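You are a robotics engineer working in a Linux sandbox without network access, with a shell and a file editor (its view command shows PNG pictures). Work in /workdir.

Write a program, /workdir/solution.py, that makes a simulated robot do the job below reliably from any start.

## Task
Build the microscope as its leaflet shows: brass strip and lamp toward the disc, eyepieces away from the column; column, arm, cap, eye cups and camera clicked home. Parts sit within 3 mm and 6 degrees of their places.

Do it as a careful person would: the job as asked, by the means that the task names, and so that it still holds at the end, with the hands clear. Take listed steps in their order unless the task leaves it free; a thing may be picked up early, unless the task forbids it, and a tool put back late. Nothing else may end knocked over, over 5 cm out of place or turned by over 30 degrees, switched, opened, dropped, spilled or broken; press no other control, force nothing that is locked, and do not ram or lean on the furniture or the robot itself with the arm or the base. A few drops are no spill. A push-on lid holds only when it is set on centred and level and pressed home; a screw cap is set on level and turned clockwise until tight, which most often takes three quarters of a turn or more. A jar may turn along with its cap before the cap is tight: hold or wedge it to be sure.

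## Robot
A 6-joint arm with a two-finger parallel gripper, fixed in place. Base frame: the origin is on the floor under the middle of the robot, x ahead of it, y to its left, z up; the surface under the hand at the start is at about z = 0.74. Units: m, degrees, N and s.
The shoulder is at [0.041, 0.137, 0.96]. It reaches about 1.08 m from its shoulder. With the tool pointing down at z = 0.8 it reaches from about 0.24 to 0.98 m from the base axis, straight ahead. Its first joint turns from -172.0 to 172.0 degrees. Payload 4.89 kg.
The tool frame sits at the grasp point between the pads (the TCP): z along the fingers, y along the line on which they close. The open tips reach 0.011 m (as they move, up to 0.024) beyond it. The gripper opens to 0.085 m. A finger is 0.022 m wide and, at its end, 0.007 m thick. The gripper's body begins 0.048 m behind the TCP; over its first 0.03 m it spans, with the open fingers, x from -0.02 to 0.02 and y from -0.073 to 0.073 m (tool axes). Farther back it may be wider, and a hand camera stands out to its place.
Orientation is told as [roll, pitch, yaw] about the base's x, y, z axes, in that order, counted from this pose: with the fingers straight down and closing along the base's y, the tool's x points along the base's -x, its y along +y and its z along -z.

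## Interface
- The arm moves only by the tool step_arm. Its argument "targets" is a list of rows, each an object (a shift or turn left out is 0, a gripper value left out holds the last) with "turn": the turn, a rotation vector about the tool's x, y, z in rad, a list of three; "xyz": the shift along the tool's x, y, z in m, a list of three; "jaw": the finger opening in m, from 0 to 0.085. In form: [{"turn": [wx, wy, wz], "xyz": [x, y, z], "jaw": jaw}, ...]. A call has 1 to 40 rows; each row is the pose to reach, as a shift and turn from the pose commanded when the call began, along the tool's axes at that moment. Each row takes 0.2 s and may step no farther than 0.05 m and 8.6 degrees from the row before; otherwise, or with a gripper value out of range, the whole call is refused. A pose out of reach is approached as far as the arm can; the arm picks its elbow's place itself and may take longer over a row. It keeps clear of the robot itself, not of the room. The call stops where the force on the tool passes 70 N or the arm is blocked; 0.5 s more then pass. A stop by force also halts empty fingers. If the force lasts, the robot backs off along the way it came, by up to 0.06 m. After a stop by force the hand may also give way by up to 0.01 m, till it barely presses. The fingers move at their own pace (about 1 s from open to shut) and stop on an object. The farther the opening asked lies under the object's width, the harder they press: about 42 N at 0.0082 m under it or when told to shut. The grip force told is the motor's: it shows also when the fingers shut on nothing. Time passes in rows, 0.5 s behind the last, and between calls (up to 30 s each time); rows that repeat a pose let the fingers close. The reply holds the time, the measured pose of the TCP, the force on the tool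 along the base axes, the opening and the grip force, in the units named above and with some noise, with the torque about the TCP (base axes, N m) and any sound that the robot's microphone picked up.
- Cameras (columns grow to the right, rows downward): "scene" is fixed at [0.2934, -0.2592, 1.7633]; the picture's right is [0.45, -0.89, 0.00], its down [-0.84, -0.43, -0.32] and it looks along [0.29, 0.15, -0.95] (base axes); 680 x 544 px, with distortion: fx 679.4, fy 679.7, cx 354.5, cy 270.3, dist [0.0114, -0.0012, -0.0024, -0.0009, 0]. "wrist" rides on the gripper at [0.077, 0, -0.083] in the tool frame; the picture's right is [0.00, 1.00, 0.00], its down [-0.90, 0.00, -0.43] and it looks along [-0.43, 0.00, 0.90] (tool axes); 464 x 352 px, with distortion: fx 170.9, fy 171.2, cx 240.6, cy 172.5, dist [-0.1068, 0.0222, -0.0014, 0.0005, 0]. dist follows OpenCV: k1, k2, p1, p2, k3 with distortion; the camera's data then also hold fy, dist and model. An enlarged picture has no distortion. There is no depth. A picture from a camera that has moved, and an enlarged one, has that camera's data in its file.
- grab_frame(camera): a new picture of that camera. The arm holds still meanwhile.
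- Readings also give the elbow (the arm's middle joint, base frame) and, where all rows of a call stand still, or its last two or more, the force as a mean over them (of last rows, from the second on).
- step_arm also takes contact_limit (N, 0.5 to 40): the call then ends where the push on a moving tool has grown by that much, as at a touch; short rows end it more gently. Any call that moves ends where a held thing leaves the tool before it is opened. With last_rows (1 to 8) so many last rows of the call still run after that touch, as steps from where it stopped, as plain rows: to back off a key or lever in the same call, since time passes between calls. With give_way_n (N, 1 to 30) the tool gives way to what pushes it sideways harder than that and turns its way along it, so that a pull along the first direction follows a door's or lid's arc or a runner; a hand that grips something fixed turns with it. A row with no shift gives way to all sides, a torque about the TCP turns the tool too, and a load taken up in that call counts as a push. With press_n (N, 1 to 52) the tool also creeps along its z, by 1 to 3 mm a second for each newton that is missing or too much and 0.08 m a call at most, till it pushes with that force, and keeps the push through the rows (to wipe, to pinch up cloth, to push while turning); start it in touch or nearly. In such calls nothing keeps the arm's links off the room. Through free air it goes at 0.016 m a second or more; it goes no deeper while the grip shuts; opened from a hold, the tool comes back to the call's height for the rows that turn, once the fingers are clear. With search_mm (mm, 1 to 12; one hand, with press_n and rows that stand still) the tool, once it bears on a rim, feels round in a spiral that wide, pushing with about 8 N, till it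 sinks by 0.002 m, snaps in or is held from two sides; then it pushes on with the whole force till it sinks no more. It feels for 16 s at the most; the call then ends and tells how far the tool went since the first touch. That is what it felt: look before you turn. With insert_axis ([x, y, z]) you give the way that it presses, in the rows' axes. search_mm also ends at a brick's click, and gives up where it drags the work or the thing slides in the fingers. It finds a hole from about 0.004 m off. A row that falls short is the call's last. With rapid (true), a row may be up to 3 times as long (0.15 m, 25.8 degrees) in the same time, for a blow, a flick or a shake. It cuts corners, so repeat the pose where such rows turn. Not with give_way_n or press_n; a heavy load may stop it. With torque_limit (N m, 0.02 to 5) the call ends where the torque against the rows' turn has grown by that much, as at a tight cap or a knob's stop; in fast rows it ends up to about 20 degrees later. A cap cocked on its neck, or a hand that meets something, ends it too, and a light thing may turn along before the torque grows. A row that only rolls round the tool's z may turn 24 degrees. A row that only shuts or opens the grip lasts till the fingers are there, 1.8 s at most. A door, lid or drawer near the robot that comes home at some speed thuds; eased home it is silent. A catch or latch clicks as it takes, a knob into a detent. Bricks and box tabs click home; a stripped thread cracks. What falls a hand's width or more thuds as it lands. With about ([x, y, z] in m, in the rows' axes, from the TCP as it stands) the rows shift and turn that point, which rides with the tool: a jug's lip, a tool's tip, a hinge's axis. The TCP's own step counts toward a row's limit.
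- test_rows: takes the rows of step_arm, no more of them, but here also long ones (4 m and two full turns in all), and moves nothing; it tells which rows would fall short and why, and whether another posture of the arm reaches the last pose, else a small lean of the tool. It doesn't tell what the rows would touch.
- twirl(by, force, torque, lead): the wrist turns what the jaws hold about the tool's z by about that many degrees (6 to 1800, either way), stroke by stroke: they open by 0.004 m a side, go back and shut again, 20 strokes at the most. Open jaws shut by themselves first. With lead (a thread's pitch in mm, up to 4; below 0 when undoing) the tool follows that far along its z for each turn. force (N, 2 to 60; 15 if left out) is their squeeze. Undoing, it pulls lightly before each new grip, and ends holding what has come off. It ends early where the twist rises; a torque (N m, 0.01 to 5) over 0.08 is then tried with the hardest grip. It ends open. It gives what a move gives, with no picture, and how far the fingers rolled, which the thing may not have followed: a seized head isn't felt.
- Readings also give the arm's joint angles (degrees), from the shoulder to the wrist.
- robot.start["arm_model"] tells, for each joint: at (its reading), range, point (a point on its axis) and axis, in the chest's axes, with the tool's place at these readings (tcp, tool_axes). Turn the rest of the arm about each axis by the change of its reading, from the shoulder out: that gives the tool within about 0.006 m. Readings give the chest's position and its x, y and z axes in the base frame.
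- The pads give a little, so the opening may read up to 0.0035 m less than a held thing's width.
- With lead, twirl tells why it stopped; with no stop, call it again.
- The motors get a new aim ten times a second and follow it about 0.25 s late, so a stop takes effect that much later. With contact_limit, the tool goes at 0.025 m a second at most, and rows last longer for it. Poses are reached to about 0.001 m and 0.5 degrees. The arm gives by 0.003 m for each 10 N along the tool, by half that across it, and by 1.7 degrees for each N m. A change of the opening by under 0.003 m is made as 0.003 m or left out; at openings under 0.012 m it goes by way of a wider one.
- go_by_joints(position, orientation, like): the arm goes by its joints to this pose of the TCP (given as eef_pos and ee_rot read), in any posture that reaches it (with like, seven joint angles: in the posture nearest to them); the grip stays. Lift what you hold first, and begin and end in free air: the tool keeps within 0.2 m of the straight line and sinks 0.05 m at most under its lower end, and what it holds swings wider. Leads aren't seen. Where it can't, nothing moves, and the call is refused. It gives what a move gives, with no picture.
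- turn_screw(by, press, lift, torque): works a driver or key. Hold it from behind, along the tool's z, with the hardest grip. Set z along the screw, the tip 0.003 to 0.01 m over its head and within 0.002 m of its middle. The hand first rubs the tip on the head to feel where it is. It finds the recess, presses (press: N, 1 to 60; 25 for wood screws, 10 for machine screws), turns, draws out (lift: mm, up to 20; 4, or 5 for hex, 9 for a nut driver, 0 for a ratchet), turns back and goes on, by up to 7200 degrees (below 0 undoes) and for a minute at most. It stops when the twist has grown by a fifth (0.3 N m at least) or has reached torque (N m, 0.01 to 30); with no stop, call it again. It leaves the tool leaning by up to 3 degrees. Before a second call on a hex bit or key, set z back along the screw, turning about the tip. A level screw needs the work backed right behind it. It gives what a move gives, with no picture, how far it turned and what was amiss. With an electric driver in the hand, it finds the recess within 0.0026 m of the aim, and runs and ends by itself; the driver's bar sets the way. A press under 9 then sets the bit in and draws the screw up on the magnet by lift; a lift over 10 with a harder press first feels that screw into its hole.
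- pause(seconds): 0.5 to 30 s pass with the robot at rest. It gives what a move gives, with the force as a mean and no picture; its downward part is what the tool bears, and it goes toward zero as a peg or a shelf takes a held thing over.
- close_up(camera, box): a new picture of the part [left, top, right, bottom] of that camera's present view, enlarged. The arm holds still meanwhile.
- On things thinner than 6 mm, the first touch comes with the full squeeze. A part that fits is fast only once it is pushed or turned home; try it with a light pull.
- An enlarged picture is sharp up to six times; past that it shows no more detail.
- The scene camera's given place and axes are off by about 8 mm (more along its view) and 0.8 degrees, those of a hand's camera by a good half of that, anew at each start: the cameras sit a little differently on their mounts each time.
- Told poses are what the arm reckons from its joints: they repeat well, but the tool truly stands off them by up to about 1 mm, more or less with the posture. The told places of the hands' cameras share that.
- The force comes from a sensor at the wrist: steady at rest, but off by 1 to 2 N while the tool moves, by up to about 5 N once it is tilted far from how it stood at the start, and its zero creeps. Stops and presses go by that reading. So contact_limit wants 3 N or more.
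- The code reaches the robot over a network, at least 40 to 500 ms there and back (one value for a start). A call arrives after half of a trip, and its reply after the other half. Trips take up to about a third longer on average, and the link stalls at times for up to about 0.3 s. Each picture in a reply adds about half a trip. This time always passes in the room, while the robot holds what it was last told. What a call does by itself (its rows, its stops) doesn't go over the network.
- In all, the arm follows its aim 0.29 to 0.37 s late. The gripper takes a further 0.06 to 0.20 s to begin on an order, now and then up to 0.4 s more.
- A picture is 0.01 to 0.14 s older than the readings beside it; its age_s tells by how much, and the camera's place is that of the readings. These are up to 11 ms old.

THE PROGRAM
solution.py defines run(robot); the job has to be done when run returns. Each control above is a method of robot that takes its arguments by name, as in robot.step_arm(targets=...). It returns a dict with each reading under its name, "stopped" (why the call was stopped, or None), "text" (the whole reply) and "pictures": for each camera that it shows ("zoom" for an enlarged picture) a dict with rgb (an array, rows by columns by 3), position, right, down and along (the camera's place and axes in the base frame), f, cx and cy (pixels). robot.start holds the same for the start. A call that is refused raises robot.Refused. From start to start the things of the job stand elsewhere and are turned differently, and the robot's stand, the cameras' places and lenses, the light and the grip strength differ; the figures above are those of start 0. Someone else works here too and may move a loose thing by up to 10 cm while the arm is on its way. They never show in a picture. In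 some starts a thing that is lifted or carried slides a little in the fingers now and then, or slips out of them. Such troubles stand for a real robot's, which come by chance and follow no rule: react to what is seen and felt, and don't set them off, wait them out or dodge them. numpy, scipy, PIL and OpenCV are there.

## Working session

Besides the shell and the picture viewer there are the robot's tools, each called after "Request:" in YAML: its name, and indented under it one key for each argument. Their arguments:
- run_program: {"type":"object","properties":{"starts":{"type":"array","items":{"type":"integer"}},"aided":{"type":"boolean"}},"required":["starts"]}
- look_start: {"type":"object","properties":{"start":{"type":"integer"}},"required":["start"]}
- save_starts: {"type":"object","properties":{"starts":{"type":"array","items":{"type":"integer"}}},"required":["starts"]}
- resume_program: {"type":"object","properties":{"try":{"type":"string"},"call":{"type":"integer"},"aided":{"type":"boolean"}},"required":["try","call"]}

Start 0 reads:
time: 0.0
eef_pos: [0.5234, 0.2009, 1.0449]
ee_rot: [0.0, 0.0, 0.0]
force: [0.0, 0.0, 0.0]
wrist_torque: [0.0, 0.0, 0.0]
width: 0.0853
finger_force: 0.0
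joint angles: [8.0, 1.0, 0.0, 103.5, 104.5, 90.0, 8.0]
elbow: [0.066, 0.008, 1.3851]
chest position: [-0.0001, 0.0, 0.9602]
chest axes: [[1.0, 0.0, 0.0], [0.0, 1.0, 0.0], [0.0, 0.0, 1.0]]
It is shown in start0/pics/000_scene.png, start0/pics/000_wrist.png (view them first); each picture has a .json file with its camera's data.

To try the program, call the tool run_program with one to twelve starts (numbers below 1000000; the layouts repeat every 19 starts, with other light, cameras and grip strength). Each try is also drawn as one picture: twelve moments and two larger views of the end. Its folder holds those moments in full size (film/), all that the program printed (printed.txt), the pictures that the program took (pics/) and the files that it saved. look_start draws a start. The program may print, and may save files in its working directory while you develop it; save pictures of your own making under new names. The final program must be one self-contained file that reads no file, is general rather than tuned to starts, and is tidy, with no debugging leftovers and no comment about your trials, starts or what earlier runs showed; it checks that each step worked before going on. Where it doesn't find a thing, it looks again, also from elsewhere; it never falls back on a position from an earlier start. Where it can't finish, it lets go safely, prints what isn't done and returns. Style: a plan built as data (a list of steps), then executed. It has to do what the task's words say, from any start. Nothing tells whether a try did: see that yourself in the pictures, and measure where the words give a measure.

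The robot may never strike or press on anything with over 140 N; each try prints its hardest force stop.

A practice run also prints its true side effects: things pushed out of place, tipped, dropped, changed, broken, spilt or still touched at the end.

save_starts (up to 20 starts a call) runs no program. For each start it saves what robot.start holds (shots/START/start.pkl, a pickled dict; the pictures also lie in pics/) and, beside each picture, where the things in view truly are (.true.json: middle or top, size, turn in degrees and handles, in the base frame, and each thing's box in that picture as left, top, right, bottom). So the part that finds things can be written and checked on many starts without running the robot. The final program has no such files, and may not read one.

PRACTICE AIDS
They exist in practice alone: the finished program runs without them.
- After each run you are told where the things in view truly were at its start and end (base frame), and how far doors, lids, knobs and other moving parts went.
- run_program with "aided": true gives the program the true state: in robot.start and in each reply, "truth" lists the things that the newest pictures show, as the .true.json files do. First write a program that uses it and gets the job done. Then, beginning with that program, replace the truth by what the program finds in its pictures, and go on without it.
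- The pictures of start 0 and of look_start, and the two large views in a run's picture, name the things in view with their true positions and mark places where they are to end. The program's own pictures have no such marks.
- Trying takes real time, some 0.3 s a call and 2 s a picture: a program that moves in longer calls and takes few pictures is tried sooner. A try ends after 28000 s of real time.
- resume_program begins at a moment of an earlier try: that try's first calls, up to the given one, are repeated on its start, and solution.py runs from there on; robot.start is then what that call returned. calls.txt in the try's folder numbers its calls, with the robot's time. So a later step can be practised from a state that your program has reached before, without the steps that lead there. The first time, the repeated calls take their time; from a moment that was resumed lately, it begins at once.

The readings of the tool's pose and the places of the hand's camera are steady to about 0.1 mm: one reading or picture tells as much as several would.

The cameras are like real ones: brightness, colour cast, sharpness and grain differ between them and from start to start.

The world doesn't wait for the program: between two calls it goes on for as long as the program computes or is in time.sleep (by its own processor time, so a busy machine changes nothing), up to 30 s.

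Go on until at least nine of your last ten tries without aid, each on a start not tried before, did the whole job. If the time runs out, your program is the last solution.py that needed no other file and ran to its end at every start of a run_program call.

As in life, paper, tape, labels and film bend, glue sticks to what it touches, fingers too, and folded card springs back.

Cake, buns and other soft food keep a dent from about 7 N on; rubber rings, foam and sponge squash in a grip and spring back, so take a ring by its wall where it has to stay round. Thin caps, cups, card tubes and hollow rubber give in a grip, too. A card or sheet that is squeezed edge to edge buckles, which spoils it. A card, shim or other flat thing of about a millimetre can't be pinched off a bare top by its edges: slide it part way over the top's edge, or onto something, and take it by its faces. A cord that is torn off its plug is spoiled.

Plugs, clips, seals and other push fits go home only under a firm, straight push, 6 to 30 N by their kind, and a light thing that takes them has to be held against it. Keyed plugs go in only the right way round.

```bash
cd /workdir; ls -laR . | head -50; cat start0/pics/*.json; nproc; free -g; python3 -c "import numpy, scipy, cv2, PIL, sys; print(sys.version, numpy.__version__, scipy.__version__, cv2.__version__, PIL.__version__)"; pip list 2>/dev/null
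```

```text
.:
total 16
drwxr-xr-x  4 agent agent 4096 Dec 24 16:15 .
drwxr-xr-x 22 root  root  4096 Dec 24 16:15 ..
drwxr-xr-x  2 agent agent 4096 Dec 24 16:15 pics
drwxr-xr-x  3 agent agent 4096 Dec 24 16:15 start0

./pics:
total 8
drwxr-xr-x 2 agent agent 4096 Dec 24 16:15 .
drwxr-xr-x 4 agent agent 4096 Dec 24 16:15 ..

./start0:
total 12
drwxr-xr-x 3 agent agent 4096 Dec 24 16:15 .
drwxr-xr-x 4 agent agent 4096 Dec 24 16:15 ..
drwxr-xr-x 2 agent agent 4096 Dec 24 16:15 pics

./start0/pics:
total 884
drwxr-xr-x 2 agent agent   4096 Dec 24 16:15 .
drwxr-xr-x 3 agent agent   4096 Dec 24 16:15 ..
-rw-r--r-- 1 agent agent    278 Jan  1  1970 000_scene.json
-rw-r--r-- 1 agent agent 635676 Jan  1  1970 000_scene.png
-rw-r--r-- 1 agent agent    274 Jan  1  1970 000_wrist.json
-rw-r--r-- 1 agent agent 247051 Jan  1  1970 000_wrist.png
{"position": [0.2934, -0.2592, 1.7633], "right": [0.4525, -0.8918, 0.0], "down": [-0.8436, -0.428, -0.3244], "along": [0.2893, 0.1468, -0.9459], "f": 679.4, "cx": 354.5, "cy": 270.3, "fy": 679.7, "dist": [0.0114, -0.0012, -0.0024, -0.0009, 0], "model": "radial", "age_s": 0.112}{"position": [0.4457, 0.2001, 1.1278], "right": [0.002, 1.0, -0.0001], "down": [0.9028, -0.0018, 0.4302], "along": [0.4302, -0.001, -0.9028], "f": 170.9, "cx": 240.6, "cy": 172.5, "fy": 171.2, "dist": [-0.1068, 0.0222, -0.0014, 0.0005, 0], "model": "radial", "age_s": 0.041}2
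               total        used        free      shared  buff/cache   available
Mem:               3           0           3           0           0           3
Swap:              0           0           0
3.13.15 (main, Aug  5 2026, 12:25:43) [GCC 15.3.0] 2.3.5 1.16.1 4.12.0 12.3.0
```

View /workdir/start0/pics/000_scene.png

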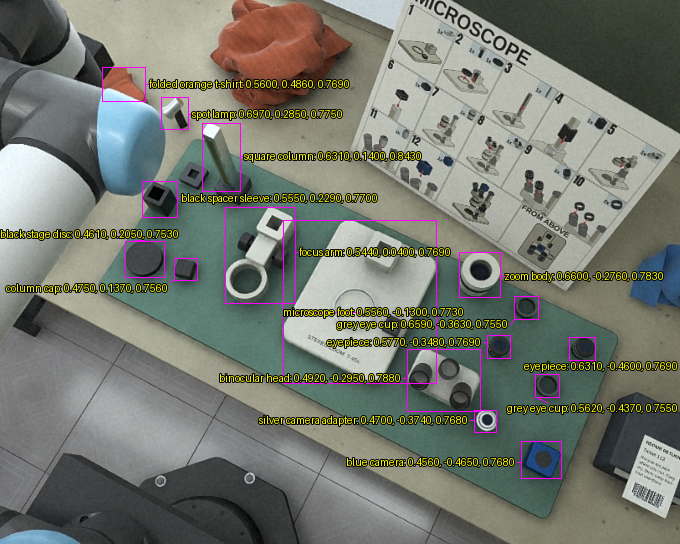

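View /workdir/start0/pics/000_wrist.png

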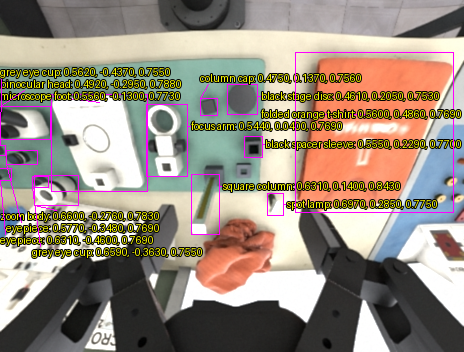

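Request:
save_starts:
  starts: [0,1,2,3,4,5,6,7,8,9,10,11,12,13,14,15,16,17,18]

```text
shots/0: start.pkl, pics/000_scene.true.json, pics/000_wrist.true.json
shots/1: start.pkl, pics/000_scene.true.json, pics/000_wrist.true.json
shots/2: start.pkl, pics/000_scene.true.json, pics/000_wrist.true.json
shots/3: start.pkl, pics/000_scene.true.json, pics/000_wrist.true.json
shots/4: start.pkl, pics/000_scene.true.json, pics/000_wrist.true.json
shots/5: start.pkl, pics/000_scene.true.json, pics/000_wrist.true.json
shots/6: start.pkl, pics/000_scene.true.json, pics/000_wrist.true.json
shots/7: start.pkl, pics/000_scene.true.json, pics/000_wrist.true.json
shots/8: start.pkl, pics/000_scene.true.json, pics/000_wrist.true.json
shots/9: start.pkl, pics/000_scene.true.json, pics/000_wrist.true.json
shots/10: start.pkl, pics/000_scene.true.json, pics/000_wrist.true.json
shots/11: start.pkl, pics/000_scene.true.json, pics/000_wrist.true.json
shots/12: start.pkl, pics/000_scene.true.json, pics/000_wrist.true.json
shots/13: start.pkl, pics/000_scene.true.json, pics/000_wrist.true.json
shots/14: start.pkl, pics/000_scene.true.json, pics/000_wrist.true.json
shots/15: start.pkl, pics/000_scene.true.json, pics/000_wrist.true.json
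shots/16: start.pkl, pics/000_scene.true.json, pics/000_wrist.true.json
shots/17: start.pkl, pics/000_scene.true.json, pics/000_wrist.true.json
shots/18: start.pkl, pics/000_scene.true.json, pics/000_wrist.true.json
```

```bash
cd /workdir; ls -R shots/0; cat shots/0/pics/000_scene.true.json; echo; python3 -c "
import pickle
d=pickle.load(open('shots/0/start.pkl','rb'))
for k,v in d.items():
    if k=='pictures':
        for c,p in v.items():
            print(c,{a:(b if a!='rgb' else b.shape) for a,b in p.items()})
    else: print(k,v)
"
```

```text
shots/0:
pics
start.pkl

shots/0/pics:
000_scene.json
000_scene.png
000_scene.true.json
000_wrist.json
000_wrist.png
000_wrist.true.json
{"time_s": 0.0, "things": [{"name": "microscope foot", "centre": [0.556, -0.13, 0.773], "size": [0.17, 0.22, 0.05], "yaw": -90.0, "tilt": 0, "foot_top_z": [0.748, 0.798], "box": [283, 220, 436, 383]}, {"name": "black stage disc", "centre": [0.461, 0.205, 0.753], "size": [0.058, 0.058, 0.011], "yaw": -90.0, "tilt": 0, "foot_top_z": [0.748, 0.759], "box": [125, 241, 164, 277]}, {"name": "spot lamp", "centre": [0.697, 0.285, 0.775], "size": [0.038, 0.024, 0.07], "yaw": -33.0, "tilt": 0, "foot_top_z": [0.74, 0.81], "box": [161, 97, 188, 129]}, {"name": "black spacer sleeve", "centre": [0.555, 0.229, 0.77], "size": [0.034, 0.034, 0.045], "yaw": 3.0, "tilt": 0, "foot_top_z": [0.748, 0.793], "box": [142, 181, 177, 217]}, {"name": "zoom body", "centre": [0.66, -0.276, 0.783], "size": [0.055, 0.055, 0.07], "yaw": -42.0, "tilt": 0, "foot_top_z": [0.748, 0.818], "box": [459, 252, 500, 297]}, {"name": "binocular head", "centre": [0.492, -0.295, 0.788], "size": [0.096, 0.065, 0.08], "yaw": -90.0, "tilt": 0, "foot_top_z": [0.748, 0.828], "box": [407, 349, 480, 411]}, {"name": "eyepiece", "centre": [0.577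, -0.348, 0.769], "size": [0.03, 0.03, 0.042], "yaw": 47.0, "tilt": 0, "foot_top_z": [0.748, 0.79], "box": [487, 335, 510, 358]}, {"name": "eyepiece", "centre": [0.631, -0.46, 0.769], "size": [0.03, 0.03, 0.042], "yaw": -90.0, "tilt": 0, "foot_top_z": [0.748, 0.79], "box": [569, 337, 595, 360]}, {"name": "silver camera adapter", "centre": [0.47, -0.374, 0.768], "size": [0.029, 0.029, 0.041], "yaw": -99.0, "tilt": 0, "foot_top_z": [0.748, 0.789], "box": [474, 410, 496, 432]}, {"name": "square column", "centre": [0.631, 0.14, 0.843], "size": [0.02, 0.02, 0.19], "yaw": -90.0, "tilt": 0, "foot_top_z": [0.748, 0.938], "box": [202, 123, 240, 191]}, {"name": "focus arm", "centre": [0.544, 0.04, 0.769], "size": [0.078, 0.149, 0.042], "yaw": -90.0, "tilt": 0, "foot_top_z": [0.748, 0.79], "box": [225, 207, 295, 303]}, {"name": "column cap", "centre": [0.475, 0.137, 0.756], "size": [0.028, 0.028, 0.016], "yaw": -78.0, "tilt": 0, "foot_top_z": [0.748, 0.764], "box": [174, 258, 197, 280]}, {"name": "grey eye cup", "centre": [0.659, -0.363, 0.755], "size": [0.033, 0.031, 0.014], "yaw": 109.0, "tilt": 0, "foot_top_z": [0.748, 0.762], "box": [514, 296, 538, 319]}, {"name": "grey eye cup", "centre": [0.562, -0.437, 0.755], "size": [0.033, 0.031, 0.014], "yaw": 63.0, "tilt": 0, "foot_top_z": [0.748, 0.762], "box": [535, 374, 559, 397]}, {"name": "blue camera", "centre": [0.456, -0.465, 0.768], "size": [0.04, 0.04, 0.04], "yaw": -90.0, "tilt": 0, "foot_top_z": [0.748, 0.788], "box": [521, 441, 561, 478]}, {"name": "folded orange t-shirt", "centre": [0.56, 0.486, 0.769], "size": [0.286, 0.372, 0.02], "yaw": -89.0, "tilt": 0, "foot_top_z": [0.76, 0.779], "box": [102, 67, 145, 101]}]}
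stopped None
text time: 0.0
eef_pos: [0.5234, 0.2009, 1.0449]
ee_rot: [0.0, 0.0, 0.0]
force: [0.0, 0.0, 0.0]
wrist_torque: [0.0, 0.0, 0.0]
width: 0.0853
finger_force: 0.0
joint angles: [8.0, 1.0, 0.0, 103.5, 104.5, 90.0, 8.0]
elbow: [0.066, 0.008, 1.3851]
chest position: [-0.0001, 0.0, 0.9602]
chest axes: [[1.0, 0.0, 0.0], [0.0, 1.0, 0.0], [0.0, 0.0, 1.0]]
time 0.0
eef_pos [0.5234, 0.2009, 1.0449]
ee_rot [0.0, 0.0, 0.0]
force [0.0, 0.0, 0.0]
wrist_torque [0.0, 0.0, 0.0]
width 0.0853
finger_force 0.0
joint angles [8.0, 1.0, 0.0, 103.5, 104.5, 90.0, 8.0]
elbow [0.066, 0.008, 1.3851]
chest position [-0.0001, 0.0, 0.9602]
chest axes [[1.0, 0.0, 0.0], [0.0, 1.0, 0.0], [0.0, 0.0, 1.0]]
scene {'position': array([ 0.2934, -0.2592,  1.7633]), 'right': array([ 0.4525, -0.8918,  0.    ]), 'down': array([-0.8436, -0.428 , -0.3244]), 'along': array([ 0.2893,  0.1468, -0.9459]), 'f': 679.4, 'cx': 354.5, 'cy': 270.3, 'fy': 679.7, 'dist': array([ 0.0114, -0.0012, -0.0024, -0.0009,  0.    ]), 'model': 'radial', 'age_s': 0.112, 'rgb': (544, 680, 3)}
wrist {'position': array([0.4457, 0.2001, 1.1278]), 'right': array([ 2.e-03,  1.e+00, -1.e-04]), 'down': array([ 0.9028, -0.0018,  0.4302]), 'along': array([ 0.4302, -0.001 , -0.9028]), 'f': 170.9, 'cx': 240.6, 'cy': 172.5, 'fy': 171.2, 'dist': array([-0.1068,  0.0222, -0.0014,  0.0005,  0.    ]), 'model': 'radial', 'age_s': 0.041, 'rgb': (352, 464, 3)}
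arm_model {'at': [8.04, 0.99, 0.0, 103.49, 104.48, 89.99, 8.05], 'range': [[-170.0, 170.0], [-95.0, 112.0], [0.0, 0.0], [2.0, 164.0], [-66.0, 273.0], [-170.0, 170.0], [-175.0, 175.0]], 'point': [[0.06, 0.0, 0.0], [0.0407, 0.1366, 0.0], [0.0407, 0.1366, 0.0], [0.0663, 0.008, 0.4249], [0.4421, 0.061, 0.3269], [0.4243, 0.1868, 0.3269], [0.5233, 0.2008, 0.2269]], 'axis': [[0.0, 0.0, 1.0], [-0.1398, 0.9902, 0.0], [0.0, 0.0, 0.0], [-0.1398, 0.9902, 0.0], [0.1398, -0.9902, 0.0], [-0.9902, -0.1398, -0.0001], [0.0001, 0.0002, -1.0]], 'slides': [False, False, False, False, False, False, False], 'tcp': [0.5234, 0.2008, 0.0849], 'tool_axes': [[-1.0, 0.0001, -0.0001], [0.0001, 1.0, 0.0002], [0.0001, 0.0002, -1.0]]}
```

View /workdir/shots/0/pics/000_scene.png

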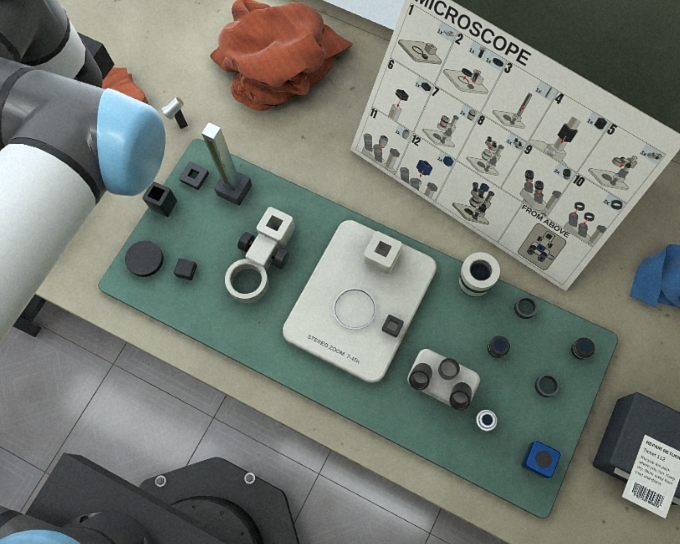

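```bash
cd /workdir; mkdir -p tmp; python3 -c "
from PIL import Image, ImageDraw
for k in range(0,19,6):
    im=Image.new('RGB',(680*3,544*2))
    for i in range(6):
        s=k+i
        if s>18: break
        a=Image.open(f'shots/{s}/pics/000_scene.png').convert('RGB'); ImageDraw.Draw(a).text((5,5),str(s),fill=(255,255,0))
        im.paste(a,(680*(i%3),544*(i//3)))
    im.save(f'tmp/m{k}.png')
"
python3 -c "
import json,pickle
for s in range(19):
    d=pickle.load(open(f'shots/{s}/start.pkl','rb'))
    print('==',s,d['eef_pos'],d['ee_rot'],d['chest position'],d['pictures']['scene']['position'],d['pictures']['scene']['f'],d['pictures']['wrist']['f'],d['pictures']['scene']['rgb'].shape,d['pictures']['wrist']['rgb'].shape)
    if s<6:
      for t in json.load(open(f'shots/{s}/pics/000_scene.true.json'))['things']:
        print('  ',t['name'],t['centre'],t['size'],t['yaw'],t['tilt'],t['foot_top_z'])
"
```

```text
== 0 [0.5234, 0.2009, 1.0449] [0.0, 0.0, 0.0] [-0.0001, 0.0, 0.9602] [ 0.2934 -0.2592  1.7633] 679.4 170.9 (544, 680, 3) (352, 464, 3)
   microscope foot [0.556, -0.13, 0.773] [0.17, 0.22, 0.05] -90.0 0 [0.748, 0.798]
   black stage disc [0.461, 0.205, 0.753] [0.058, 0.058, 0.011] -90.0 0 [0.748, 0.759]
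   spot lamp [0.697, 0.285, 0.775] [0.038, 0.024, 0.07] -33.0 0 [0.74, 0.81]
   black spacer sleeve [0.555, 0.229, 0.77] [0.034, 0.034, 0.045] 3.0 0 [0.748, 0.793]
   zoom body [0.66, -0.276, 0.783] [0.055, 0.055, 0.07] -42.0 0 [0.748, 0.818]
   binocular head [0.492, -0.295, 0.788] [0.096, 0.065, 0.08] -90.0 0 [0.748, 0.828]
   eyepiece [0.577, -0.348, 0.769] [0.03, 0.03, 0.042] 47.0 0 [0.748, 0.79]
   eyepiece [0.631, -0.46, 0.769] [0.03, 0.03, 0.042] -90.0 0 [0.748, 0.79]
   silver camera adapter [0.47, -0.374, 0.768] [0.029, 0.029, 0.041] -99.0 0 [0.748, 0.789]
   square column [0.631, 0.14, 0.843] [0.02, 0.02, 0.19] -90.0 0 [0.748, 0.938]
   focus arm [0.544, 0.04, 0.769] [0.078, 0.149, 0.042] -90.0 0 [0.748, 0.79]
   column cap [0.475, 0.137, 0.756] [0.028, 0.028, 0.016] -78.0 0 [0.748, 0.764]
   grey eye cup [0.659, -0.363, 0.755] [0.033, 0.031, 0.014] 109.0 0 [0.748, 0.762]
   grey eye cup [0.562, -0.437, 0.755] [0.033, 0.031, 0.014] 63.0 0 [0.748, 0.762]
   blue camera [0.456, -0.465, 0.768] [0.04, 0.04, 0.04] -90.0 0 [0.748, 0.788]
   folded orange t-shirt [0.56, 0.486, 0.769] [0.286, 0.372, 0.02] -89.0 0 [0.76, 0.779]
== 1 [0.5454, -0.0535, 1.0177] [0.0, 0.0, 0.0] [-0.0001, 0.0, 0.9598] [ 0.1554 -0.0362  2.1514] 750.7 170.9 (544, 680, 3) (352, 464, 3)
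   microscope foot [0.656, -0.13, 0.773] [0.17, 0.22, 0.05] -90.0 0 [0.748, 0.798]
   black stage disc [0.561, 0.205, 0.753] [0.058, 0.058, 0.011] -90.0 0 [0.748, 0.759]
   spot lamp [0.82, 0.121, 0.753] [0.038, 0.024, 0.07] 158.0 75 [0.726, 0.78]
   black spacer sleeve [0.492, 0.264, 0.767] [0.034, 0.034, 0.045] -109.0 18 [0.74, 0.795]
   zoom body [0.724, -0.267, 0.783] [0.055, 0.055, 0.07] 11.0 0 [0.748, 0.818]
   binocular head [0.532, -0.317, 0.788] [0.096, 0.065, 0.08] -5.0 0 [0.748, 0.828]
   eyepiece [0.756, -0.354, 0.769] [0.03, 0.03, 0.042] 108.0 0 [0.748, 0.79]
   eyepiece [0.765, -0.494, 0.769] [0.03, 0.03, 0.042] 120.0 0 [0.748, 0.79]
   silver camera adapter [0.701, -0.362, 0.768] [0.029, 0.029, 0.041] 157.0 0 [0.748, 0.789]
   square column [0.731, 0.14, 0.843] [0.02, 0.02, 0.19] -90.0 0 [0.748, 0.938]
   focus arm [0.644, 0.04, 0.769] [0.078, 0.149, 0.042] -90.0 0 [0.748, 0.79]
   column cap [0.556, 0.13, 0.756] [0.028, 0.028, 0.016] -90.0 0 [0.748, 0.764]
   grey eye cup [0.604, -0.388, 0.755] [0.033, 0.031, 0.014] 90.0 0 [0.748, 0.762]
   grey eye cup [0.669, -0.489, 0.755] [0.033, 0.031, 0.014] -103.0 0 [0.748, 0.762]
   blue camera [0.571, -0.471, 0.768] [0.04, 0.04, 0.04] 151.0 0 [0.748, 0.788]
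   green work board [0.636, -0.13, 0.757] [0.76, 0.3, 0.034] -90.0 0 [0.74, 0.774]
== 2 [0.5051, 0.0896, 1.0736] [0.0, 0.0, -0.1] [0.0002, -0.0001, 0.9599] [0.0558 0.6079 1.4666] 682.5 170.9 (544, 680, 3) (352, 464, 3)
   microscope foot [0.556, 0.02, 0.773] [0.17, 0.22, 0.05] -90.0 0 [0.748, 0.798]
   black stage disc [0.461, 0.355, 0.753] [0.058, 0.058, 0.011] -90.0 0 [0.748, 0.759]
   spot lamp [0.7, 0.399, 0.775] [0.038, 0.024, 0.07] -23.0 0 [0.74, 0.81]
   black spacer sleeve [0.547, 0.435, 0.762] [0.034, 0.034, 0.045] -11.0 0 [0.74, 0.785]
   zoom body [0.68, -0.187, 0.783] [0.055, 0.055, 0.07] 64.0 0 [0.748, 0.818]
   binocular head [0.438, -0.144, 0.788] [0.096, 0.065, 0.08] -10.0 0 [0.748, 0.828]
   eyepiece [0.602, -0.197, 0.769] [0.03, 0.03, 0.042] 136.0 0 [0.748, 0.79]
   eyepiece [0.614, -0.327, 0.769] [0.03, 0.03, 0.042] -68.0 0 [0.748, 0.79]
   silver camera adapter [0.456, -0.24, 0.768] [0.029, 0.029, 0.041] -90.0 0 [0.748, 0.789]
   square column [0.631, 0.29, 0.843] [0.02, 0.02, 0.19] -90.0 0 [0.748, 0.938]
   focus arm [0.473, 0.197, 0.769] [0.078, 0.149, 0.042] 99.0 0 [0.748, 0.79]
   column cap [0.441, 0.281, 0.756] [0.028, 0.028, 0.016] 139.0 0 [0.748, 0.764]
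   grey eye cup [0.576, -0.271, 0.755] [0.033, 0.031, 0.014] 109.0 0 [0.748, 0.762]
   grey eye cup [0.551, -0.32, 0.755] [0.033, 0.031, 0.014] 90.0 0 [0.748, 0.762]
   blue camera [0.456, -0.315, 0.768] [0.04, 0.04, 0.04] -90.0 0 [0.748, 0.788]
   green work board [0.536, 0.02, 0.757] [0.76, 0.3, 0.034] -90.0 0 [0.74, 0.774]
== 3 [0.342, -0.2866, 1.0184] [0.0, 0.0, 0.0] [0.0, 0.0002, 0.9601] [ 0.2779 -0.0219  1.8153] 746.2 170.9 (544, 680, 3) (352, 464, 3)
   microscope foot [0.556, -0.13, 0.773] [0.17, 0.22, 0.05] -90.0 0 [0.748, 0.798]
   black stage disc [0.478, 0.219, 0.753] [0.058, 0.058, 0.011] 50.0 0 [0.748, 0.759]
   spot lamp [0.663, 0.241, 0.783] [0.038, 0.024, 0.07] -114.0 0 [0.748, 0.818]
   black spacer sleeve [0.373, 0.165, 0.767] [0.034, 0.034, 0.045] -142.0 14 [0.74, 0.795]
   zoom body [0.412, -0.285, 0.783] [0.055, 0.055, 0.07] 84.0 0 [0.748, 0.818]
   binocular head [0.492, -0.295, 0.788] [0.096, 0.065, 0.08] -90.0 0 [0.748, 0.828]
   eyepiece [0.467, -0.392, 0.769] [0.03, 0.03, 0.042] 119.0 0 [0.748, 0.79]
   eyepiece [0.59, -0.484, 0.769] [0.03, 0.03, 0.042] -169.0 0 [0.748, 0.79]
   silver camera adapter [0.568, -0.331, 0.768] [0.029, 0.029, 0.041] 174.0 0 [0.748, 0.789]
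   square column [0.631, 0.14, 0.843] [0.02, 0.02, 0.19] -90.0 0 [0.748, 0.938]
   focus arm [0.544, 0.04, 0.769] [0.078, 0.149, 0.042] -90.0 0 [0.748, 0.79]
   column cap [0.456, 0.13, 0.756] [0.028, 0.028, 0.016] -90.0 0 [0.748, 0.764]
   grey eye cup [0.65, -0.325, 0.755] [0.033, 0.031, 0.014] 39.0 0 [0.748, 0.762]
   grey eye cup [0.546, -0.401, 0.755] [0.033, 0.031, 0.014] 69.0 0 [0.748, 0.762]
   blue camera [0.456, -0.465, 0.768] [0.04, 0.04, 0.04] -90.0 0 [0.748, 0.788]
   green work board [0.536, -0.13, 0.757] [0.76, 0.3, 0.034] -90.0 0 [0.74, 0.774]
== 4 [0.6263, 0.0299, 1.0863] [0.0, 0.1, -0.1] [0.0002, 0.0001, 0.96] [0.361  0.793  1.3964] 630.2 170.9 (544, 680, 3) (352, 464, 3)
   microscope foot [0.614, -0.035, 0.773] [0.17, 0.22, 0.05] -91.0 0 [0.748, 0.798]
   black stage disc [0.524, 0.301, 0.753] [0.058, 0.058, 0.011] -91.0 0 [0.748, 0.759]
   spot lamp [0.751, 0.367, 0.775] [0.038, 0.024, 0.07] -164.0 0 [0.74, 0.81]
   black spacer sleeve [0.556, 0.383, 0.762] [0.034, 0.034, 0.045] 156.0 0 [0.74, 0.785]
   zoom body [0.705, -0.17, 0.783] [0.055, 0.055, 0.07] 4.0 0 [0.748, 0.818]
   binocular head [0.502, -0.208, 0.788] [0.096, 0.065, 0.08] -125.0 0 [0.748, 0.828]
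   eyepiece [0.674, -0.3, 0.769] [0.03, 0.03, 0.042] 84.0 0 [0.748, 0.79]
   eyepiece [0.618, -0.248, 0.769] [0.03, 0.03, 0.042] 9.0 0 [0.748, 0.79]
   silver camera adapter [0.654, -0.39, 0.768] [0.029, 0.029, 0.041] -82.0 0 [0.748, 0.789]
   square column [0.693, 0.234, 0.843] [0.02, 0.02, 0.19] -91.0 0 [0.748, 0.938]
   focus arm [0.604, 0.135, 0.769] [0.078, 0.149, 0.042] -91.0 0 [0.748, 0.79]
   column cap [0.549, 0.218, 0.756] [0.028, 0.028, 0.016] -39.0 0 [0.748, 0.764]
   grey eye cup [0.559, -0.311, 0.755] [0.033, 0.031, 0.014] -109.0 0 [0.748, 0.762]
   grey eye cup [0.604, -0.375, 0.755] [0.033, 0.031, 0.014] 89.0 0 [0.748, 0.762]
   blue camera [0.509, -0.369, 0.768] [0.04, 0.04, 0.04] -91.0 0 [0.748, 0.788]
   green work board [0.594, -0.035, 0.757] [0.76, 0.3, 0.034] -91.0 0 [0.74, 0.774]
== 5 [0.5569, -0.0676, 1.0829] [0.0, 0.0, 0.1] [0.0001, 0.0001, 0.9601] [0.4059 0.3426 1.7959] 669.5 170.9 (544, 680, 3) (352, 464, 3)
   microscope foot [0.671, -0.008, 0.773] [0.17, 0.22, 0.05] 92.0 0 [0.748, 0.798]
   black stage disc [0.561, 0.305, 0.753] [0.058, 0.058, 0.011] -90.0 0 [0.748, 0.759]
   spot lamp [0.711, 0.385, 0.775] [0.038, 0.024, 0.07] 36.0 0 [0.74, 0.81]
   black spacer sleeve [0.502, 0.125, 0.77] [0.034, 0.034, 0.045] -61.0 0 [0.748, 0.793]
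   zoom body [0.492, -0.14, 0.783] [0.055, 0.055, 0.07] 140.0 2 [0.746, 0.819]
   binocular head [0.608, -0.18, 0.788] [0.096, 0.065, 0.08] -12.0 0 [0.748, 0.828]
   eyepiece [0.696, -0.227, 0.769] [0.03, 0.03, 0.042] -93.0 0 [0.748, 0.79]
   eyepiece [0.745, -0.24, 0.769] [0.03, 0.03, 0.042] -10.0 0 [0.748, 0.79]
   silver camera adapter [0.598, -0.257, 0.768] [0.029, 0.029, 0.041] 90.0 0 [0.748, 0.789]
   square column [0.731, 0.24, 0.843] [0.02, 0.02, 0.19] -90.0 0 [0.748, 0.938]
   focus arm [0.643, 0.14, 0.769] [0.078, 0.149, 0.042] -90.0 0 [0.748, 0.79]
   column cap [0.556, 0.23, 0.756] [0.028, 0.028, 0.016] -90.0 0 [0.748, 0.764]
   grey eye cup [0.746, -0.395, 0.755] [0.033, 0.031, 0.014] -146.0 0 [0.748, 0.762]
   grey eye cup [0.634, -0.341, 0.755] [0.033, 0.031, 0.014] 122.0 0 [0.748, 0.762]
   blue camera [0.556, -0.365, 0.768] [0.04, 0.04, 0.04] -90.0 0 [0.748, 0.788]
   green work board [0.636, -0.03, 0.757] [0.76, 0.3, 0.034] -90.0 0 [0.74, 0.774]
== 6 [0.3955, -0.3789, 1.0915] [-0.1, 0.0, 0.0] [-0.0001, 0.0001, 0.96] [0.2444 0.1601 1.8099] 437.3 170.9 (544, 680, 3) (352, 464, 3)
== 7 [0.4587, -0.1803, 1.1033] [0.0, 0.0, 0.1] [-0.0, -0.0001, 0.9602] [0.1728 0.2601 1.75  ] 623.3 170.9 (544, 680, 3) (352, 464, 3)
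== 8 [0.5132, 0.3416, 1.088] [0.0, -0.1, 0.0] [0.0001, -0.0001, 0.96] [ 0.311  -0.1391  1.7927] 750.7 170.9 (544, 680, 3) (352, 464, 3)
== 9 [0.3312, -0.3798, 1.0741] [0.2, 0.1, 0.1] [-0.0001, -0.0001, 0.9601] [ 0.3021 -0.3086  1.7522] 596.6 170.9 (544, 680, 3) (352, 464, 3)
== 10 [0.5052, 0.2777, 1.0335] [0.0, 0.0, 0.0] [-0.0, 0.0002, 0.96] [ 0.3428 -0.7168  1.4213] 541.1 170.9 (544, 680, 3) (352, 464, 3)
== 11 [0.4662, -0.3126, 1.0483] [0.0, 0.0, 0.0] [0.0001, -0.0, 0.9601] [0.3303 0.0196 1.7574] 650.7 170.9 (544, 680, 3) (352, 464, 3)
== 12 [0.5285, 0.1868, 1.1078] [0.0, 0.0, 0.0] [-0.0001, 0.0001, 0.96] [ 0.357  -0.2912  1.7579] 664.7 170.9 (544, 680, 3) (352, 464, 3)
== 13 [0.5573, -0.0612, 1.0962] [0.0, 0.0, 0.0] [0.0001, -0.0001, 0.9601] [ 0.3216 -0.7243  1.5994] 530.2 170.9 (544, 680, 3) (352, 464, 3)
== 14 [0.4807, 0.3558, 1.007] [0.0, 0.0, 0.1] [-0.0, -0.0, 0.9601] [ 0.2947 -0.5168  1.5912] 511.4 170.9 (544, 680, 3) (352, 464, 3)
== 15 [0.4048, -0.3041, 1.0426] [0.1, -0.1, -0.1] [0.0001, -0.0, 0.9599] [0.3658 0.1269 1.8246] 459.4 170.9 (544, 680, 3) (352, 464, 3)
== 16 [0.456, -0.3804, 1.1122] [0.0, 0.0, 0.0] [0.0001, 0.0002, 0.96] [ 0.3331 -0.0294  1.7982] 625.9 170.9 (544, 680, 3) (352, 464, 3)
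== 17 [0.4089, -0.2186, 1.0888] [0.0, 0.0, 0.0] [0.0001, -0.0001, 0.9602] [0.3304 0.2968 1.7889] 433.1 170.9 (544, 680, 3) (352, 464, 3)
== 18 [0.5445, -0.3109, 1.0244] [0.0, 0.0, 0.0] [-0.0001, -0.0001, 0.9599] [0.0629 0.6852 1.8383] 750.7 170.9 (544, 680, 3) (352, 464, 3)
```

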